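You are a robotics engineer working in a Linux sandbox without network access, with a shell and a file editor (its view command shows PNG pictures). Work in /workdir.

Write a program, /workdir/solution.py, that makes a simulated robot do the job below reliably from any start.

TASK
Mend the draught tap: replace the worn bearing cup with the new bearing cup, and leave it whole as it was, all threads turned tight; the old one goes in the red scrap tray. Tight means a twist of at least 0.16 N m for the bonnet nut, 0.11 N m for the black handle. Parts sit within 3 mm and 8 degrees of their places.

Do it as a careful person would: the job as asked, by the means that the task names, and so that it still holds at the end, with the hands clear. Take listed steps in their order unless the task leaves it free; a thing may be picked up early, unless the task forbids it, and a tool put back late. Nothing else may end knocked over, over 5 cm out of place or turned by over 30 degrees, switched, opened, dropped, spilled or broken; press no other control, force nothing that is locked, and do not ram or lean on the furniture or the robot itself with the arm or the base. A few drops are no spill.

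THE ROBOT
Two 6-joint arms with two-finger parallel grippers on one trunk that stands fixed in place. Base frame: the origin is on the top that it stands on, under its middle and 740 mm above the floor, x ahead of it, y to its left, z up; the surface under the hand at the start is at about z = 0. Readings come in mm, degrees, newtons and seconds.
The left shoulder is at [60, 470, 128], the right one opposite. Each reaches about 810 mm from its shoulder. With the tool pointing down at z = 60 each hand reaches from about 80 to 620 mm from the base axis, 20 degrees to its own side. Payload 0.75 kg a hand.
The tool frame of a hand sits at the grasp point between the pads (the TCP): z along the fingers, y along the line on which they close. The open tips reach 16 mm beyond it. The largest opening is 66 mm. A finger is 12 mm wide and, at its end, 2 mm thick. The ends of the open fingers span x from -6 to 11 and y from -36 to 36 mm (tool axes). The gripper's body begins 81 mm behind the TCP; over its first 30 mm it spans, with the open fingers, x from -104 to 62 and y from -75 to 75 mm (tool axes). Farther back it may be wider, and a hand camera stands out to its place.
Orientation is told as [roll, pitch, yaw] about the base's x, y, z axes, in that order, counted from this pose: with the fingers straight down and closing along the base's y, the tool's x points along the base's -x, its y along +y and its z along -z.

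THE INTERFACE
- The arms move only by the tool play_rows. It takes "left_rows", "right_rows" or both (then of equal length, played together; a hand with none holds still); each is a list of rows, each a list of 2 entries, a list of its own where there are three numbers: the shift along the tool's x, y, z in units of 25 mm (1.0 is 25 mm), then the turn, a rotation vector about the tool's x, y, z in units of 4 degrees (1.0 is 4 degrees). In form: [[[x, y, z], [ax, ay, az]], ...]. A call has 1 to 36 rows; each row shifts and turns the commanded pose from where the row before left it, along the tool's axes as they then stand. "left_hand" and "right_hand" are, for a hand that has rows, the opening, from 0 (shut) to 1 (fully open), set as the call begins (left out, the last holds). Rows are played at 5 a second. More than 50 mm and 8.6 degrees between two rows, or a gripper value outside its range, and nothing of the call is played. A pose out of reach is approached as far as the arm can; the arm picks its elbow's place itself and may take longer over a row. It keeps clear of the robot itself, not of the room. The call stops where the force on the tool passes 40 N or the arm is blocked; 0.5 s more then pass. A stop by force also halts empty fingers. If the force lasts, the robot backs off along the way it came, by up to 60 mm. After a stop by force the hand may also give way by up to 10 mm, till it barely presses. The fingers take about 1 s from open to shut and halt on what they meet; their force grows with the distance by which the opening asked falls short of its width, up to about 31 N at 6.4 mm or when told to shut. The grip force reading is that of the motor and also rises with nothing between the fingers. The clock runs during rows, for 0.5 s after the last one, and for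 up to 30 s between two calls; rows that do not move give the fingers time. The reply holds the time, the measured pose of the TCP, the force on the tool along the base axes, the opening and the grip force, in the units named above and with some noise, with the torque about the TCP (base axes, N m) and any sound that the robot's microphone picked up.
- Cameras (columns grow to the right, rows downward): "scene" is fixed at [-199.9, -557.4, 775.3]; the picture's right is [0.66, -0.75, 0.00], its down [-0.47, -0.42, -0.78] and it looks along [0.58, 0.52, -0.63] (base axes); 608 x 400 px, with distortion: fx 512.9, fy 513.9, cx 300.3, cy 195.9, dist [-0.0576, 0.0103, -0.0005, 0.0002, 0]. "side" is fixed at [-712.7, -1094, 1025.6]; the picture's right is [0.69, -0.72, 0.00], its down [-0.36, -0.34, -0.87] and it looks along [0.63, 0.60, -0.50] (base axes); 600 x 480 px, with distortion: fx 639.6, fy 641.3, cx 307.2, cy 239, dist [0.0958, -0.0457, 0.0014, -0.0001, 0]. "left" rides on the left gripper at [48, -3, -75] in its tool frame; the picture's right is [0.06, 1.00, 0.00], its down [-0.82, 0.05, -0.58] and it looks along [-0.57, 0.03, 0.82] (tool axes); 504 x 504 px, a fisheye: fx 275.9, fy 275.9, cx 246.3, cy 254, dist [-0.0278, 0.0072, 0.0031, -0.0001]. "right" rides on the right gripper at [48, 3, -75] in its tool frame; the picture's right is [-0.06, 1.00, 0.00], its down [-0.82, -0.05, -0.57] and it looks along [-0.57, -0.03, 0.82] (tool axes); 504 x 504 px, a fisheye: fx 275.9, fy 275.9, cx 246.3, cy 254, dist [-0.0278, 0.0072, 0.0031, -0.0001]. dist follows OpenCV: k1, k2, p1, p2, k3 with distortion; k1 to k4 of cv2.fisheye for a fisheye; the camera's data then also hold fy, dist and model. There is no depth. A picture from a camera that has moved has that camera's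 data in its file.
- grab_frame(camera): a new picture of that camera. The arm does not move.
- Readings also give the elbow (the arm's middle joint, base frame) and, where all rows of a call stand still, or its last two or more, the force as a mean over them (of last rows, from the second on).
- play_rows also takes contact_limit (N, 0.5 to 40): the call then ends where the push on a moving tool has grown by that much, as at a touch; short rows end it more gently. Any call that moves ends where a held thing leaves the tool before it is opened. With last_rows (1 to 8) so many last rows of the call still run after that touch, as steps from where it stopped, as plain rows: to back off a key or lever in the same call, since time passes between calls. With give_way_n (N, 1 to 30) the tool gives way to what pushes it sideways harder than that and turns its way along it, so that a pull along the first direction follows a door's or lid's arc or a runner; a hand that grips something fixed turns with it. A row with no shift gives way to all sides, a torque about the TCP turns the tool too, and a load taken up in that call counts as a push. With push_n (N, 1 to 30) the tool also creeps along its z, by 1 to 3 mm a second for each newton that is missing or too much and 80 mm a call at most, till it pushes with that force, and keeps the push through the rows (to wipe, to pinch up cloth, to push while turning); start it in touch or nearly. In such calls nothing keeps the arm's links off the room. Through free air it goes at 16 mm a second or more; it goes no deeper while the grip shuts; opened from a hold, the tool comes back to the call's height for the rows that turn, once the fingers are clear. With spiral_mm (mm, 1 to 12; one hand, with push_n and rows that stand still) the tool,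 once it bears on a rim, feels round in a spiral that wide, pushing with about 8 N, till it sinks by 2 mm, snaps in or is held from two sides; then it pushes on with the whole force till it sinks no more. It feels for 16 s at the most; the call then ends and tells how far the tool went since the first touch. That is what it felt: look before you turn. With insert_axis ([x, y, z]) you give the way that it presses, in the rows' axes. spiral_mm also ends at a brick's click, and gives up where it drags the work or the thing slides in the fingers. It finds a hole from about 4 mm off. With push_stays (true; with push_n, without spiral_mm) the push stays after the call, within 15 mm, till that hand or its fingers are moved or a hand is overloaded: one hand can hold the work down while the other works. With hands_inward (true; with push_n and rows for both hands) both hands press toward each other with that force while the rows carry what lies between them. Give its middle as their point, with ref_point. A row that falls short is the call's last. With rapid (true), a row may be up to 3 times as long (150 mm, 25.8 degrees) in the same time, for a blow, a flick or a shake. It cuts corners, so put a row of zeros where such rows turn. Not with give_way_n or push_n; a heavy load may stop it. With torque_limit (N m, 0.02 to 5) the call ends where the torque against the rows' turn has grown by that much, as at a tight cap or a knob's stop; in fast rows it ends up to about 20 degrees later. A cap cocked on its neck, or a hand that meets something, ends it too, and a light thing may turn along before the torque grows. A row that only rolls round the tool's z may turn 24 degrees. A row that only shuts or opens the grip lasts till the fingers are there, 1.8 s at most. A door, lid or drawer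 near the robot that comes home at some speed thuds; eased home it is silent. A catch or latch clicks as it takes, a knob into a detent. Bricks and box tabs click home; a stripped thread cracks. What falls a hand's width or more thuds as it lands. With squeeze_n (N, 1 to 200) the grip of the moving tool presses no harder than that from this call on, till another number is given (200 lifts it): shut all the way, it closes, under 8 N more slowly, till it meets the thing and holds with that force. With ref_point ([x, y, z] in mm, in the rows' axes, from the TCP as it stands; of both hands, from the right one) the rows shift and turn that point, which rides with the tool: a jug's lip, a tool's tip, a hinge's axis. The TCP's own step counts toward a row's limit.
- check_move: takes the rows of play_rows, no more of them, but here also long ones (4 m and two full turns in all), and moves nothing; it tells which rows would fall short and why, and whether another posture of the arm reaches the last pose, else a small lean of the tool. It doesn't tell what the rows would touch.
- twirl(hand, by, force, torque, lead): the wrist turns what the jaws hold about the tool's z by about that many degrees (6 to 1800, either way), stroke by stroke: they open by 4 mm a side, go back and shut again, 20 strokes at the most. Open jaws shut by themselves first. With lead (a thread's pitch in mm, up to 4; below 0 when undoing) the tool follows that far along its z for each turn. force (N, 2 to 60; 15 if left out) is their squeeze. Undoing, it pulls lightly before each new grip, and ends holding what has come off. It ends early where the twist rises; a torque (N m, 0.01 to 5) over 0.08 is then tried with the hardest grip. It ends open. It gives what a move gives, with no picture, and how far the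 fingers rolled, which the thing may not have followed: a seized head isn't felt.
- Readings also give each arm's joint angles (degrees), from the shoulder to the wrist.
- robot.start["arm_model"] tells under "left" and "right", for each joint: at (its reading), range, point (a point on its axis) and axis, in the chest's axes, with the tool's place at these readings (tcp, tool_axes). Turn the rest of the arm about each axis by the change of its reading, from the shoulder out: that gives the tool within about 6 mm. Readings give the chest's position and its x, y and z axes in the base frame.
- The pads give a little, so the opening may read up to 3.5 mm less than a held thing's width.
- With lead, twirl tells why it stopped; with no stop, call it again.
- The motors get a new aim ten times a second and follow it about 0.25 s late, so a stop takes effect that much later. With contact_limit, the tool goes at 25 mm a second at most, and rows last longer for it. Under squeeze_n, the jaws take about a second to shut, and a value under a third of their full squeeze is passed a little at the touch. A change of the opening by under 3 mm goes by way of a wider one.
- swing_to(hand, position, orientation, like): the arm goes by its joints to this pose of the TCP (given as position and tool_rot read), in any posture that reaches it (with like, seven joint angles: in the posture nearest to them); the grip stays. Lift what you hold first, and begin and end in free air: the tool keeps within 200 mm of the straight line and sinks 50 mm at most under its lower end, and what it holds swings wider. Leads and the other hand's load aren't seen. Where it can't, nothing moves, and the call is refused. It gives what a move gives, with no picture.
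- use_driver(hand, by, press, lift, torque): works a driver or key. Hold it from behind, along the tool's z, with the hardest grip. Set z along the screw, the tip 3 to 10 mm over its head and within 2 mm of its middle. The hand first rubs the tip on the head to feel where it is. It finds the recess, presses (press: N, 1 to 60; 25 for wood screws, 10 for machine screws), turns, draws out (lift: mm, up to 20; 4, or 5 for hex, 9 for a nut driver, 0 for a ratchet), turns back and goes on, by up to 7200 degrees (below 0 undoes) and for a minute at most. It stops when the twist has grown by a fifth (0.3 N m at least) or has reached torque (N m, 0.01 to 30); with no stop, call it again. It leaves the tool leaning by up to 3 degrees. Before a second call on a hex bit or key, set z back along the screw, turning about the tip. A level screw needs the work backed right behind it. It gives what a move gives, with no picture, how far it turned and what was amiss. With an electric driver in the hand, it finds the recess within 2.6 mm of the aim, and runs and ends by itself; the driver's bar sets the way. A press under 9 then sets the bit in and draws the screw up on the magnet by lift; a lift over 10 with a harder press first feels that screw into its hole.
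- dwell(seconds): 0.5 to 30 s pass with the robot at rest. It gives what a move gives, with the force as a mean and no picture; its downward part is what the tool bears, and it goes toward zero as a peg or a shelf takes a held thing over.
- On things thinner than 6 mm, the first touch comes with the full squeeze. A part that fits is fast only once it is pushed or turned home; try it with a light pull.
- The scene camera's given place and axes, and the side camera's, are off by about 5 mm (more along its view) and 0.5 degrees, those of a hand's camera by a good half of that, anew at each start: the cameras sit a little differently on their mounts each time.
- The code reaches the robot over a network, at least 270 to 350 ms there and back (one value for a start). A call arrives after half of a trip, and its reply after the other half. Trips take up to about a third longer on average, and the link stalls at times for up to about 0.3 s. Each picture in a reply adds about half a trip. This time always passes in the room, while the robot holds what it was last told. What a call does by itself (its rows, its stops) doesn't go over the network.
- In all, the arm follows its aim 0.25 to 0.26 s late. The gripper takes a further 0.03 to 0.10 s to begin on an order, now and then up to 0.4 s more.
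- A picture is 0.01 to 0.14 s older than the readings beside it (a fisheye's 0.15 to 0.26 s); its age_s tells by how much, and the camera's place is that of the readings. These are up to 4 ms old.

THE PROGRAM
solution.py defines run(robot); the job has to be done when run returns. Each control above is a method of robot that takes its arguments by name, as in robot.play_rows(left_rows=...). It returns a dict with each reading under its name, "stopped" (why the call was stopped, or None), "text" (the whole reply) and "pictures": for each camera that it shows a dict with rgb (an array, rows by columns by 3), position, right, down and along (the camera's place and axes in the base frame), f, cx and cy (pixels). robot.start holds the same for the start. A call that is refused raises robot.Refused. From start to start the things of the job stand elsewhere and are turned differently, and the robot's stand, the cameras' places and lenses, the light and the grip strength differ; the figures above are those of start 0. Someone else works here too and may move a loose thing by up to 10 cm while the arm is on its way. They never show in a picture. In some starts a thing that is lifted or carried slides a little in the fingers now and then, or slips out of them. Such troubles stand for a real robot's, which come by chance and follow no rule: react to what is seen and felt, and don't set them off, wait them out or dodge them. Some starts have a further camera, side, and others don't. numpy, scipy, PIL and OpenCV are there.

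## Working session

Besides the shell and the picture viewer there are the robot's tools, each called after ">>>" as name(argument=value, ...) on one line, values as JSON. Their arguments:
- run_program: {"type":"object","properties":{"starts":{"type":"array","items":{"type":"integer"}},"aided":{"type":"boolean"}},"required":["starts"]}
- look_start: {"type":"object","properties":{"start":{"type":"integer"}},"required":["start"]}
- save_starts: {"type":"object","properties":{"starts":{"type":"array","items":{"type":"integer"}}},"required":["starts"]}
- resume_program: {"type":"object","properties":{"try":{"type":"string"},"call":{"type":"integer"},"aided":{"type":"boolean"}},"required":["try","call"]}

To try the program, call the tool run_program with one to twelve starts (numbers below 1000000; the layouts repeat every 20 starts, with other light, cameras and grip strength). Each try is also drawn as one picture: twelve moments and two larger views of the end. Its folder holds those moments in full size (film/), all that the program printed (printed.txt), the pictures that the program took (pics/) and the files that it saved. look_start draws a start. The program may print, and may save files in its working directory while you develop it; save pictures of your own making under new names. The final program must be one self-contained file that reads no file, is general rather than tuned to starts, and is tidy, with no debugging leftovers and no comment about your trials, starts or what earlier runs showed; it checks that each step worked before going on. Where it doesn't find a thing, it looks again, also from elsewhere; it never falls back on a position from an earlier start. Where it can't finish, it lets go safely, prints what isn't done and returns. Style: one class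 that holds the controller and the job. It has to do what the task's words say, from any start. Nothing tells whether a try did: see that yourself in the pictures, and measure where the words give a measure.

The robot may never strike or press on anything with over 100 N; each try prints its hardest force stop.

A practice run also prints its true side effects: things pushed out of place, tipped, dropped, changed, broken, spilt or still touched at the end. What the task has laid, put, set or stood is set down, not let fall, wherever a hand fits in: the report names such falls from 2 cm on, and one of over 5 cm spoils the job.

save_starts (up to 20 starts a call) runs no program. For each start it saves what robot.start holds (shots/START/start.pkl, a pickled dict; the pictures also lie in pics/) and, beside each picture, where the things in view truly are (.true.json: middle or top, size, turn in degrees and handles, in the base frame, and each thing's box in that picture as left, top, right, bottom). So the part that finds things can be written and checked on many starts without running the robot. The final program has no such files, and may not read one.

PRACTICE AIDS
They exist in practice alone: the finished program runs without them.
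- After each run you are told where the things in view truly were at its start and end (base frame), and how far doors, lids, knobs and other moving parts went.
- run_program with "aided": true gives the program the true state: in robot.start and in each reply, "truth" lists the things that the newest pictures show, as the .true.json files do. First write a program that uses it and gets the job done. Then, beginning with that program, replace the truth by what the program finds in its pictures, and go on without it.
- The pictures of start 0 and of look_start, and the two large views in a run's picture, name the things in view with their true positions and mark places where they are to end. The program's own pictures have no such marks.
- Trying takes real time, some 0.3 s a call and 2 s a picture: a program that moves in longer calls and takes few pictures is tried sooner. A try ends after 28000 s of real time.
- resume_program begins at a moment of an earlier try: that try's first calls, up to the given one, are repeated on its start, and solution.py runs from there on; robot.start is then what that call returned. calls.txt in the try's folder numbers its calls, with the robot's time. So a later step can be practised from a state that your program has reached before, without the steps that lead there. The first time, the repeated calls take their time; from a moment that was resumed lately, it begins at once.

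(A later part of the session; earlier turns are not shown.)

```bash
cd /workdir; ls; ls dev; wc -l src/*; cat src/00_head.py src/10_geom.py
```

```text
dev
pics
runs
shots
solution.py
src
start0
X1.pkl
a.png
b.png
ba1.py
base.py
build.sh
cal0.pkl
cal1.py
cal2.py
cal5.pkl
core.py
e1.py
e2.py
e3.py
e4.py
e5.py
e6.py
e7.py
e8.py
e9.py
ed.py
endchk.py
f1.py
f2.py
f3.py
g1.py
hooks.py
kin.py
lay.py
lg.sh
mos.py
o1.py
o1.txt
o2.txt
q1.py
q10.py
q11.py
q12.py
q13.py
q14.py
q15.py
q16.py
q17.py
q2.py
q3.py
q4.py
q5.py
q6.py
q7.py
q8.py
q9.py
r1.py
r10.py
r11.py
r12.py
r13.py
r14.py
r2.py
r3.py
r4.py
r5.py
r6.py
r7.py
r8.py
r9.py
s1.pkl
s1.py
s2.py
s3.py
scenes.png
sm.sh
src_026
src_031
src_old
t1.py
t2.py
t3.py
vis.py
x1.py
x2.py
y1.py
y2.py
z1.py
   83 src/00_head.py
  252 src/10_geom.py
  270 src/20_cam.py
  217 src/25_parts.py
  281 src/30_arm.py
  525 src/40_job.py
 1628 total
"""Replace the bearing cup of the draught tap.

All lengths are in mm. Work is planned in the bench frame: its origin is on the table under the
lever, x runs from the spout to the back plate, z is up. Each arm keeps a Kalman estimate of its
own errors (joint offsets, sag, camera mount, place of the bench) from pictures of the tap's plate.
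"""
import itertools
from collections import namedtuple
from types import SimpleNamespace

import cv2
import numpy as np
from scipy import ndimage
from scipy.spatial.transform import Rotation

HANDS = ("left", "right")
JOINTS = [0, 1, 3, 4, 5, 6]
UP = np.array([0.0, 0.0, 1.0])
FINGERS_DOWN = np.diag([-1.0, 1.0, -1.0])
FULL_OPENING = 66.0
TIP = 16.4          # from the TCP to the fingertips
WRIST = 199.7       # from the TCP back to the wrist's centre
REACH = 596.0       # from the shoulder to the wrist's centre, with the elbow still bent
ROLL_END = 165.0    # degrees that the wrist may roll either way

# An arm's errors: joint offsets, camera mount, sag per N m, and the base's place on the bench.
OFFSETS, MOUNT, SAG, BASE = slice(0, 6), slice(6, 12), slice(12, 16), slice(16, 22)
ERROR_SPREAD = np.r_[np.radians([1, 1, 1, 2.5, 2.5, 4]), np.radians([0.45] * 3), 2.5, 2.5, 4,
                     np.radians([0.2, 0.2, 0.4, 0.4]), np.radians([0.3, 0.3, 4]), 30, 30, 5]
PLAY_SPREAD = np.r_[np.radians([0.08] * 3), 0.35, 0.35, 0.35]

# The tap and its stand.
PLATE = (-54.8, 75.8, -55.3, 55.3, 5.7)
SCREWS = np.array([[-43.8, -44, 5.7], [-43.8, 44, 5.7], [63.2, 44, 5.7], [63.2, -44, 5.7]])
HALF_TURN = np.array([[-1, 0, 0, 20.2], [0, -1, 0, 0], [0, 0, 1, 0], [0, 0, 0, 1]])
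TRAY = (-60, 60, -45, 45, 28)
LEVER_TOP = 150.0
PITCH = 1.5
TILT = 40.0         # degrees that the hand leans to one side, then the other, to turn a part over

# Tints are bounds on red / green, blue / green and green, with the table's colour as 1.
WHITE = ((1.09, 1.75), (0.95, 1.6), (0.8, 9))
RED = ((2.4, 99), (0.85, 9), (0, 9))
PINK = ((1.7, 99), (0.98, 9), (0, 9))

# A part's heights count from its foot. face: the radius on its top at which its tint shows.
# seat: the foot's height in the whole tap. grip, width: the TCP's height and the opening where the fingers hold it.
# rims: radius, height, bearing from the camera and half width of the arcs that show as edges; width 0 is both flanks.
# thread: degrees that it surely turns freely, N m to tighten it by, and the height at which its bore begins.
Thread = namedtuple("Thread", "run twist mouth")
Part = namedtuple("Part", "name radius height face seat grip width rims tint shiny thread", defaults=[False, None])
CUP_RIMS = ((9, 16.2, 180, 85), (5.3, 17, 0, 70), (8.9, 0.3, 0, 80))
NEW_CUP = Part("new bearing cup", 9, 17, 6.6, 95, 26.5, 17, CUP_RIMS, WHITE, True)
WORN_CUP = Part("worn bearing cup", 9, 17, 6.6, 95, 26.5, 17, CUP_RIMS, ((1.5, 2.7), (0.35, 0.95), (0.1, 9)))
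WASHER = Part("friction washer", 11, 7, 7.8, 112, 17, 21, ((10.8, 6.3, 180, 85), (5.85, 7, 0, 70), (10.7, 0, 0, 80)), RED)
NUT = Part("bonnet nut", 17, 30, 10.9, 93, 24, 33, ((14.6, 29.7, 0, 180), (6.5, 29.8, 0, 180)),
           ((1.1, 1.7), (1.05, 2), (0.08, 9)), True, Thread(960, 0.23, 26))
COLLAR = Part("brass collar", 10, 12, 7.2, 124, 18.5, 19.3, ((9.6, 10.9, 180, 85), (5.25, 11, 0, 70), (10.1, 0.8, 0, 80)),
              ((1.1, 2.7), (0, 0.85), (0.1, 9)), True)
HANDLE = Part("black handle", 13, 75, 6.1, 137, 50, 21.5,
              ((10.8, 75, 180, 75), (12.4, 62.3, 0, 60), (12.1, 56.9, 0, 60), (9.8, 15.4, 0, 70))
              + tuple((8.1 + 0.07 * z, z, 90, 0) for z in range(22, 44, 4)),
              ((1.1, 2), (1.0, 2), (0, 1)), False, Thread(1260, 0.16, 0))
LEVER = Part("lever", 4.75, LEVER_TOP, 0, 0, 0, 9.5,
             ((3.7, 150, 0, 180),) + tuple((4.75, z, 90, 0) for z in range(138, 148)), None)
UPTURNED_NUT = NUT._replace(rims=((16.6, 30.6, 0, 180), (13.8, 30.6, 0, 180), (6.5, 3, 180, 90)))

# Places to look round from, in the base frame: x, y toward the arm's own side, z and yaw.
LOOKOUTS = ((250, 230, 290, -10), (270, 170, 290, -60), (270, 150, 290, -120),
            (330, 330, 290, -25), (200, 90, 280, -15), (400, 200, 280, -100), (300, 330, 290, -165))

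# The chart of the table.
CELL = 5.0
CHART = np.stack(np.meshgrid(np.arange(-400, 450, CELL), np.arange(-600, 600, CELL), [0.0], indexing="ij"), -1)[:, :, 0]


class Mishap(Exception):
    """A step went wrong and may be tried again."""


class Unfinished(Exception):
    """The job cannot go on."""


# ---------------------------------------------------------------- geometry

def rotation(vector):
    return cv2.Rodrigues(np.asarray(vector, float))[0]


def rotvec(matrix):
    return Rotation.from_matrix(matrix).as_rotvec()


def frame(axes=np.eye(3), origin=(0, 0, 0)):
    pose = np.eye(4)
    pose[:3, :3], pose[:3, 3] = axes, origin
    return pose


def nudged(pose, change):
    """The pose turned about its origin by change[:3] and shifted by change[3:], in outer axes."""
    return frame(rotation(change[:3]) @ pose[:3, :3], pose[:3, 3] + change[3:])


def shifted(pose, shift):
    return frame(pose[:3, :3], pose[:3, 3] + shift)


def difference(pose, other):
    """The change that nudges other onto pose."""
    return np.r_[rotvec(pose[:3, :3] @ other[:3, :3].T), pose[:3, 3] - other[:3, 3]]


def apply(pose, points):
    return np.asarray(points, float) @ pose[:3, :3].T + pose[:3, 3]


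def unit(vectors):
    return vectors / (np.linalg.norm(vectors, axis=-1, keepdims=True) + 1e-12)


def level_distance(points, other):
    return np.linalg.norm((np.asarray(points, float) - other)[..., :2], axis=-1)


def shortfall(value, wanted):
    return np.maximum(0, wanted - value)


def square_up(matrix):
    u, _, v = np.linalg.svd(np.asarray(matrix, float))
    return u @ v


def upright(point, yaw):
    """A tool pose with the fingers straight down."""
    return frame(rotation(UP * np.radians(yaw)) @ FINGERS_DOWN, point)


def tilted(part, middle, yaw, tilt):
    """A tool pose that holds a part's middle between the fingertips, tilted about the line on which they close."""
    axes = rotation(UP * np.radians(yaw)) @ rotation([0, np.radians(tilt), 0]) @ FINGERS_DOWN
    return frame(axes, middle) @ frame(origin=[-3, 0, min(part.radius - 3.5, part.height / 2 + 1, 10) - TIP])


def held_pose(middle, up, height):
    """A part's pose in the tool's frame, from a point at some height over its foot and the way that is up for it."""
    up = unit(up * [1, 0, 1])
    return frame(np.transpose([np.cross([0, 1, 0], up), [0, 1, 0], up]), middle * [1, 0, 1] - up * height)


def bearing_of(vector):
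    return np.degrees(np.arctan2(vector[1], vector[0]))


def jacobian(function, x, steps):
    base = function(x)
    return np.stack([(function(x + step) - base) / step.sum() for step in np.diag(steps)], -1)


def robust_fit(residuals, x, steps, mean, information, scale, rounds=5):
    """Gauss-Newton with Cauchy weights and a Gaussian prior; gives the estimate and its covariance."""
    for _ in range(rounds):
        r, slope = residuals(x), jacobian(residuals, x, steps)
        weighted = slope.T / (1 + (r / scale) ** 2)
        covariance = np.linalg.inv(weighted @ slope + information)
        x = x - covariance @ (weighted @ r + information @ (x - mean))
    return x, covariance


def rectangle(x0, x1, y0, y1, z, spacing):
    """Points on a level rectangle's sides, clear of its corners, with their outward normals."""
    points, normals = [], []
    corners = np.array([[x0, y0, z], [x1, y0, z], [x1, y1, z], [x0, y1, z], [x0, y0, z]], float)
    for a, b in zip(corners, corners[1:]):
        length, along = np.linalg.norm(b - a), unit(b - a)
        for s in np.linspace(4, length - 4, int(length / spacing)):
            points.append(a + s * along)
            normals.append(np.cross(along, UP))
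    return np.array(points), np.array(normals)


# ---------------------------------------------------------------- arm model

def make_arm(start, hand):
    model, chest = start["arm_model"][hand], np.array(start["chest position"], float)
    side = 1 if hand == "left" else -1
    camera_axes = [[0.0599 * side, -0.8167, -0.574], [0.9982, 0.0491 * side, 0.0344 * side], [0, -0.575, 0.8181]]
    return SimpleNamespace(
        name=hand, side=side,
        zero=np.radians(np.array(model["at"])[JOINTS]),
        limits=np.radians(np.array(model["range"])[JOINTS]),
        points=np.array(model["point"])[JOINTS] + chest,
        axes=unit(np.array(model["axis"])[JOINTS]),
        home=frame(square_up(np.transpose(model["tool_axes"])), np.array(model["tcp"]) + chest),
        camera=frame(square_up(camera_axes), [47.7, -3.0 * side, -75.4]),
        bench=np.eye(4), errors=np.zeros(len(ERROR_SPREAD)), covariance=np.diag(ERROR_SPREAD ** 2),
        joints=np.radians(np.array(start[hand + "_joint angles"])[JOINTS]),
        droop=np.zeros(6), drag=np.zeros(6), part=None, hold=None, oriented=False, studied=False, parked=False)


def forward(arm, joints):
    """The tool pose at these joint angles, and a point and the axis of each joint."""
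    pose, points, axes = np.eye(4), [], []
    for point, axis, angle in zip(arm.points, arm.axes, joints - arm.zero):
        points.append(apply(pose, point))
        axes.append(pose[:3, :3] @ axis)
        turn = rotation(axis * angle)
        pose = pose @ frame(turn, point - turn @ point)
    return pose @ arm.home, np.array(points), np.array(axes)


def inverse(arm, pose, guess):
    """The joint angles near guess that reach the pose, or None."""
    joints = np.array(guess, float)
    for _ in range(40):
        reached, points, axes = forward(arm, joints)
        miss = difference(pose, reached)
        if np.abs(miss[:3]).max() < 1e-6 and np.abs(miss[3:]).max() < 1e-3:
            return joints
        slope = np.vstack([axes.T, np.cross(axes, reached[:3, 3] - points).T])
        step = np.linalg.lstsq(slope, miss, rcond=None)[0]
        joints += step / max(1, np.abs(step).max() / 0.3)
    return None


def joint_errors(arm, joints, errors):
    """How far the true joint angles lie from the read ones: fixed offsets plus sag under weight."""
    pose, points, axes = forward(arm, joints)
    centres = np.array([points[1] + points[2], points[2] + points[4], points[4] + pose[:3, 3]]) / 2
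    weights = np.outer([-0.008, -0.007, -0.010], UP)
    loads = [np.cross(centres[k:] - points[j], weights[k:]).sum(0) @ axes[j]
             for j, k in ((1, 0), (2, 1), (3, 2), (4, 2))]
    return errors[OFFSETS] + np.r_[0, errors[SAG] * loads, 0]


def base_pose(arm, errors):
    return frame(rotation(errors[BASE][:3]), errors[BASE][3:]) @ arm.bench


def true_tool(arm, joints, errors):
    return base_pose(arm, errors) @ forward(arm, joints + joint_errors(arm, joints, errors))[0]


def true_camera(arm, joints, errors):
    return true_tool(arm, joints, errors) @ nudged(arm.camera, errors[MOUNT])


def joints_for(arm, pose, guess):
    """The joint readings at which the tool truly has this bench pose, or None."""
    joints = inverse(arm, np.linalg.inv(base_pose(arm, arm.errors)) @ pose, guess)
    return None if joints is None else joints - joint_errors(arm, joints, arm.errors)


def learn(arm, slope, prior, change, posterior):
    """Fold a fit of some quantities that depend on the errors into the arm's estimate."""
    gain = arm.covariance @ slope.T @ np.linalg.inv(prior)
    arm.errors = arm.errors + gain @ change
    covariance = arm.covariance - gain @ (prior - posterior) @ gain.T
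    arm.covariance = (covariance + covariance.T) / 2


# ---------------------------------------------------------------- reach and paths

def shoulder(arm):
    return apply(base_pose(arm, arm.errors), arm.points[1])


def lean_of(pose):
    return np.degrees(np.arccos(min(1, abs(pose[2, 2]))))


def within_reach(arm, pose, pivot=None):
    """The pose, leaned outward about a point (or the TCP) no more than the arm needs to reach it."""
    pivot, root = pose[:3, 3] if pivot is None else pivot, shoulder(arm)
    axis = unit(np.cross(pivot - root, UP))
    for lean in np.radians(np.arange(0, 50, 0.5)):
        turn = rotation(axis * lean)
        leaned = frame(turn, pivot - turn @ pivot) @ pose
        if np.linalg.norm(apply(leaned, [0, 0, -WRIST]) - root) <= REACH:
            break
    return leaned


def posture(arm, pose):
    """The joint readings, elbow up and within their ranges, at which the tool has this bench pose, or None."""
    local = np.linalg.inv(base_pose(arm, arm.errors)) @ pose
    x, y, _ = apply(local, [0, 0, -WRIST]) - arm.points[1]
    guess = np.r_[-arm.side * np.arctan2(y, x), np.radians([10, 70, 0, 100, 0])]
    unrolled, _, axes = forward(arm, guess)
    guess[5] = np.arctan2(np.cross(unrolled[:3, 1], local[:3, 1]) @ axes[5], unrolled[:3, 1] @ local[:3, 1])
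    joints = joints_for(arm, pose, guess)
    if joints is None:
        return None
    joints = (joints + np.pi) % (2 * np.pi) - np.pi
    inside = (joints > arm.limits[:, 0] + 0.06) & (joints < arm.limits[:, 1] - 0.06)
    return joints if inside.all() else None


def rows_needed(start, end, pace):
    change = difference(end, start)
    return max(np.linalg.norm(change[3:]) / pace, np.degrees(np.linalg.norm(change[:3])) / 8)


def line(start, end, pace):
    """Poses from just after start to end, pace mm and 8 degrees apart at most."""
    count = int(np.ceil(max(1, rows_needed(start, end, pace))))
    return [nudged(start, difference(end, start) * (k + 1) / count) for k in range(count)]


def joint_line(arm, start, end, pace):
    """Joint angles from just after start to end, between which the tool goes pace mm and 8 degrees at most."""
    poses = [forward(arm, joints)[0] for joints in np.linspace(start, end, 7)]
    count = int(np.ceil(max(1, 6.3 * max(rows_needed(a, b, pace) for a, b in zip(poses, poses[1:])))))
    return list(np.linspace(start, end, count + 1)[1:])


def shrinking_spiral(arm, aim, rows=14):
    """Aims that shake the joints' friction out, so that the tool comes to rest close to the aim."""
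    outward = unit((aim[:3, 3] - arm.points[1]) * [1, 1, 0])
    across = 5 * np.cross(UP, outward) + 8 * UP
    return [shifted(aim, (6 * outward * np.cos(k * np.pi / 2) + across * np.sin(k * np.pi / 2)) * (1 - k / rows))
            for k in range(rows + 1)]


def gripper_points(opening):
    """Points on the fingers and the gripper's body, in the tool's frame."""
    points = [[x, y, -81] for x in np.linspace(-104, 62, 9) for y in np.linspace(-75, 75, 8)]
    points += [[x, y, -62] for x in (48, 72) for y in (-18, 18)]
    for share, side, (front, outer) in itertools.product(np.linspace(0, 1, 6), (-1, 1), np.ndindex(2, 2)):
        x = 11 + 20 * share if front else -6 - 14 * share
        points.append([x, side * (opening / 2 + outer * (3 + 39 * share ** 1.5)), TIP - 97 * share])
    return np.array(points, float)
```

```bash
cd /workdir; cat src/30_arm.py
```

```text
class TapMender:
    """The controller of both arms, and the job."""

    def __init__(self, robot):
        self.robot = robot
        self.arms = [make_arm(robot.start, hand) for hand in HANDS]
        self.note(robot.start)
        for arm in self.arms:
            arm.aim = arm.read
            mounted = make_view(robot.start["pictures"][arm.name]).pose @ np.linalg.inv(arm.camera)
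            arm.camera_offset = mounted[:3, 3] - arm.read[:3, 3]
        self.steps = ([(self.strip, part) for part in (HANDLE, COLLAR, NUT, WASHER)] + [(self.scrap, WORN_CUP)]
                      + [(self.refit, part) for part in (NEW_CUP, WASHER, NUT, COLLAR, HANDLE)] + [(self.straighten, HANDLE)])
        self.work = None
        self.stack = {WORN_CUP, WASHER, NUT, COLLAR, HANDLE}
        self.places = {}
        self.last_seen = np.zeros(3)
        self.tray = None
        self.overviews = []
        self.table_votes, self.paper_votes = np.zeros((2,) + CHART.shape[:2])
        self.from_things = self.from_paper = np.full(CHART.shape[:2], 500.0)

    # ------------------------------------------------------------ readings and rows

    def note(self, reply):
        for arm in self.arms:
            if arm.name + "_position" in reply:
                turn = Rotation.from_euler("xyz", reply[arm.name + "_tool_rot"], degrees=True).as_matrix()
                arm.read = frame(turn @ FINGERS_DOWN, reply[arm.name + "_position"])
                coarse = np.radians(np.array(reply[arm.name + "_joint angles"])[JOINTS])
                fine = inverse(arm, arm.read, coarse)
                arm.joints = coarse if fine is None else fine
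                arm.opening = reply[arm.name + "_opening"]
                arm.force = np.array(reply[arm.name + "_force"])
                arm.twist = reply[arm.name + "_torque"][2]

    def call(self, control, **arguments):
        reply = getattr(self.robot, control)(**arguments)
        self.note(reply)
        return reply

    def tool(self, arm):
        """Where the tool truly is on the bench."""
        return true_tool(arm, arm.joints, arm.errors)

    def foot(self, arm):
        """Where the held part's foot is on the bench."""
        return (self.tool(arm) @ arm.hold)[:3, 3]

    def play(self, arm, aims, opening=None):
        """Play one row for each aim. A stop, or the loss of the held part, is a mishap."""
        options = {} if opening is None else {arm.name + "_hand": float(np.clip(opening / FULL_OPENING, 0, 1))}
        arm.parked = False
        for first in range(0, len(aims), 36):
            rows = []
            for aim in aims[first:first + 36]:
                step, arm.aim = np.linalg.inv(arm.aim) @ aim, aim
                rows.append([(step[:3, 3] / 25).tolist(), (np.degrees(rotvec(step[:3, :3])) / 4).tolist()])
            stopped = self.call("play_rows", **{arm.name + "_rows": rows}, **options)["stopped"]
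            if stopped:
                arm.aim = arm.read
            if arm.part and arm.opening < arm.part.width - 5:
                part, arm.part = arm.part, None
                self.last_seen = self.foot(arm)
                raise Mishap(f"the {part.name} left the fingers")
            if stopped:
                raise Mishap(f"the {arm.name} arm was stopped: {stopped}")

    def shift(self, arm, shift, pace=10):
        self.play(arm, line(arm.aim, shifted(arm.aim, shift), pace))

    def roll(self, arm, degrees, pitch=0.0, pace=23.9, rest=0):
        """Roll about the tool's axis, anticlockwise from above, rising by a pitch for each turn."""
        count = int(np.ceil(abs(degrees) / pace + 1e-6))
        aims = [arm.aim @ frame(rotation(-UP * np.radians(angle)), -UP * pitch * angle / 360)
                for angle in np.linspace(0, degrees, count + 1)[1:]]
        self.play(arm, aims + aims[-1:] * rest)

    def rolled(self, arm):
        """How far the wrist is rolled, anticlockwise from above, in degrees."""
        return arm.side * np.degrees(arm.joints[5])

    # ------------------------------------------------------------ moves on the bench

    def aim_for(self, arm, pose):
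        joints = joints_for(arm, pose, arm.joints)
        if joints is None:
            raise Mishap(f"a pose is out of the {arm.name} arm's reach")
        return forward(arm, joints)[0]

    def tool_for(self, arm, point, yaw):
        """The tool pose that brings the TCP, or the held part's foot, upright to a point."""
        if arm.part is None:
            return within_reach(arm, upright(point, yaw))
        return within_reach(arm, frame(rotation(UP * np.radians(yaw)), point) @ np.linalg.inv(arm.hold), point)

    def move(self, arm, pose, offset=None, pace=20):
        """Go to a bench pose in a straight line, with the aim set off by what the arm is known to miss."""
        aim = nudged(self.aim_for(arm, pose), arm.droop if offset is None else offset)
        self.play(arm, line(arm.aim, aim, pace))

    def rise(self, arm, height, pace=12):
        """Go straight up until the TCP is at this height."""
        pose = self.tool(arm)
        pivot = self.foot(arm) if arm.part else pose[:3, 3]
        lift = UP * max(0, height - pose[2, 3])
        self.move(arm, within_reach(arm, shifted(pose, lift), pivot + lift), arm.droop - arm.drag, pace)

    def settle_at(self, arm, pose, within=0.7, tries=4):
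        """Come to rest at a bench pose, correcting the aim by what the readings still miss."""
        goal = self.aim_for(arm, pose)
        for _ in range(tries):
            aim = nudged(goal, arm.droop)
            self.play(arm, line(arm.aim, aim, 20) + shrinking_spiral(arm, aim))
            miss = difference(goal, arm.read)
            if miss[5] < -4 and arm.force[2] > 11:
                raise Mishap(f"the {arm.name} hand meets something on its way down")
            arm.droop = arm.droop + miss * [0.7, 0.7, 0.7, 1, 1, 1]
            if np.linalg.norm(miss[3:] * [1, 1, 0.5]) < within:
                break

    def lower_to(self, arm, pose, top=20, within=1.5):
        """Come down on a bench pose in steps, each of which corrects what the one before missed.
        Gives the offset with which the aim should go on downward."""
        def above(height):
            pivot = (pose @ arm.hold if arm.part else pose)[:3, 3] + UP * height
            return within_reach(arm, shifted(pose, UP * height), pivot)
        self.settle_at(arm, above(top), within)
        offset = arm.droop + arm.drag
        for step, height in enumerate((10, 4) + (0,) * 7):
            self.move(arm, above(height), offset, 5)
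            miss = difference(self.aim_for(arm, above(height)), arm.read)
            offset = offset + miss * [0.3, 0.3, 0.3, 0.8, 0.8, 0.6] * (1 if height else 0.7)
            if height == 4:
                arm.drag = offset - arm.droop
            slack = 1.5 + 0.25 * step
            if height == 0 and (arm.part or (abs(miss[5]) < slack and level_distance(miss[3:], 0) < slack + 0.5)):
                return offset
        raise Mishap(f"the {arm.name} hand does not come to its place")

    def feel_down(self, arm, height):
        """Go on down in small steps until the held part rests, as it should at this height, then ease off."""
        heights, stalled = [self.foot(arm)[2]], 2
        lowest = height - max(12, self.tool(arm)[2, 3] - TIP - heights[0])
        while len(heights) <= stalled or heights[-1 - stalled] - heights[-1] > 1.6:
            self.shift(arm, -2.5 * UP)
            heights.append(self.foot(arm)[2])
            stalled = 2 if heights[-1] < height + 2.5 else 3
            if heights[-1] < lowest:
                raise Mishap(f"the {arm.part.name} found no rest")
        self.shift(arm, 2 * stalled * UP)

    def room(self, points, without=None):
        """How far each point is from the things on the table, apart from one part."""
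        things, paper, height = on_chart(self.from_things, points), on_chart(self.from_paper, points), points[..., 2]
        posts = [(np.zeros(3), 17, 125), (np.zeros(3), 13, 212 if HANDLE in self.stack else LEVER_TOP),
                 (base_pose(self.arms[0], self.arms[0].errors)[:3, 3], 60, 1000)]
        posts += [([x, 0, 0], 24, 92) for x in (-25, 25, 50)]
        posts += [(foot, part.radius, part.height) for part, foot in self.places.items() if part is not without]
        distances = [np.hypot(things, shortfall(32, height)), np.hypot(paper + 0.25 * height, shortfall(270, height))]
        for foot, radius, top in posts:
            aside, over = level_distance(points, foot) - radius, height - top
            distances.append(np.where((aside > 0) & (over > 0), np.hypot(aside, over), np.maximum(aside, over)))
        return np.min(distances, 0)

    def hand_points(self, arm):
        points = gripper_points(arm.opening)
        if arm.part is None:
            return points
        return np.vstack([points, apply(arm.hold, circle(arm.part.radius, 0, np.arange(6)))])

    def travel(self, arm, pose, opening=None):
        """Go to a pose in the open along the clearest of some routes."""
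        goal = posture(arm, pose)
        if goal is None:
            raise Mishap(f"a pose is out of the {arm.name} arm's reach")
        ends, points, best = (self.tool(arm), pose), self.hand_points(arm), None
        heights = np.array([0, 100, 180]) + arm.hold[2, 3] if arm.part else (0, 130, 200, 260)
        for height, back in itertools.product(heights, (0, 110)) if arm.oriented else [(0, 0)]:
            corners = [posture(arm, within_reach(arm, shifted(end, UP * shortfall(end[2, 3], height)
                                                              + back * unit((shoulder(arm) - end[:3, 3]) * [1, 1, 0]))))
                       for end in ends if back or end[2, 3] < height]
            if any(corner is None for corner in corners):
                continue
            route = [arm.joints]
            for corner in corners + [goal]:
                route += joint_line(arm, route[-1], corner, 30 if arm.part else 40) + [corner]
            swept = np.array([apply(true_tool(arm, joints, arm.errors), points) for joints in route])
            gaps = np.minimum(self.room(swept), swept[..., 2] + 10).min(1)
            cost = (shortfall(gaps, 45) ** 2 + 3 * shortfall(gaps, 20) ** 2 + 15).sum()
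            if best is None or cost < best[0]:
                best = (cost, route)
        aims = [nudged(forward(arm, joints)[0], arm.droop) for joints in best[1][1:]]
        self.play(arm, line(arm.aim, aims[0], 45) + aims[1:], opening)

    def before_chest(self, arm, x, y, z, yaw):
        """A bench pose given in the base frame, with y and yaw counted toward the arm's own side."""
        return within_reach(arm, base_pose(arm, arm.errors) @ upright([x, arm.side * y, z], arm.side * yaw))

    def park(self, arm):
        if not arm.parked:
            self.travel(arm, self.before_chest(arm, 280, 440, 300, 0))
            arm.parked = True

    def use(self, arm):
        """Clear the bench of the other arm, and let this one learn its errors if it has not yet."""
        self.park(self.other(arm))
        if arm.oriented and not arm.studied:
            self.study(arm)
        return arm

    def other(self, arm):
        return next(other for other in self.arms if other is not arm)

    # ------------------------------------------------------------ looking

    def picture(self, arm):
        """A picture from the hand's camera, once the arm has come to rest."""
        view = make_view(self.call("grab_frame", camera=arm.name)["pictures"][arm.name])
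        fine = inverse(arm, shifted(view.pose @ np.linalg.inv(arm.camera), -arm.camera_offset), arm.joints)
        view.joints, view.opening = arm.joints if fine is None else fine, arm.opening
        return view

    def look(self, arm):
        view = self.picture(arm)
        locate(arm, view)
        return view

    def chart(self, view):
        """Add what a picture shows of the free table, the leaflet and the tray to the chart."""
        pixels = project(view, CHART)
        colour = sample(view.colour, pixels)
        seen = in_picture(view, pixels) & (level_distance(CHART, view.pose[:3, 3]) < 1.9 * view.pose[2, 3])
        self.table_votes += seen & is_table(colour)
        self.paper_votes += seen & has_tint(colour, WHITE)
        if self.tray is None:
            self.spot_tray(view)
        paper = ndimage.binary_opening(ndimage.binary_closing(self.paper_votes > self.table_votes, iterations=2), iterations=4)
        things = ndimage.binary_opening(self.table_votes == 0)
        self.from_things, self.from_paper = (CELL * ndimage.distance_transform_edt(~cells) if cells.any()
                                             else np.full(cells.shape, 500.0) for cells in (things, paper))
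        self.overviews.append(view)

    def spot_tray(self, view):
        """Take the tray's place from a picture, if it shows there."""
        self.tray = find_tray(view)
        if self.tray is not None:
            self.table_votes[level_distance(CHART, self.tray) < 50] = 0

    def orient(self, arm):
        """Look round from above until the camera's mount is known and the tap is found."""
        self.use(arm)
        views, mounted = [], False
        for place in LOOKOUTS:
            self.travel(arm, self.before_chest(arm, *place))
            views.append(self.picture(arm))
            mounted = mounted or (len(views) >= 3 and fit_mount(arm, views))
            if mounted and find_tap(arm, views):
                arm.oriented = True
                for view in views:
                    self.chart(view)
                return
        raise Unfinished(f"the {arm.name} hand's camera did not find the tap")

    def study(self, arm):
        """Look at the tap's plate from several sides and heights to learn the arm's errors."""
        home = shoulder(arm)
        beyond = shortfall(530, level_distance(home, 0))
        seen = 0
        for bearing, distance, height in ((0, 150, 230), (0, 165, 100), (45, 155, 150), (20, 150, 220),
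                                          (-40, 160, 135), (-35, 150, 230)):
            angle = np.arctan2(home[1], home[0]) + arm.side * np.radians(bearing)
            self.travel(arm, self.tool_for(arm, circle(distance + beyond / 2, height, angle), np.degrees(angle) + 180))
            view = self.look(arm)
            seen += view.fit is not None
            self.chart(view)
        if seen < 3:
            raise Unfinished(f"the {arm.name} hand's camera cannot make out the tap's plate")
        arm.studied = True
```

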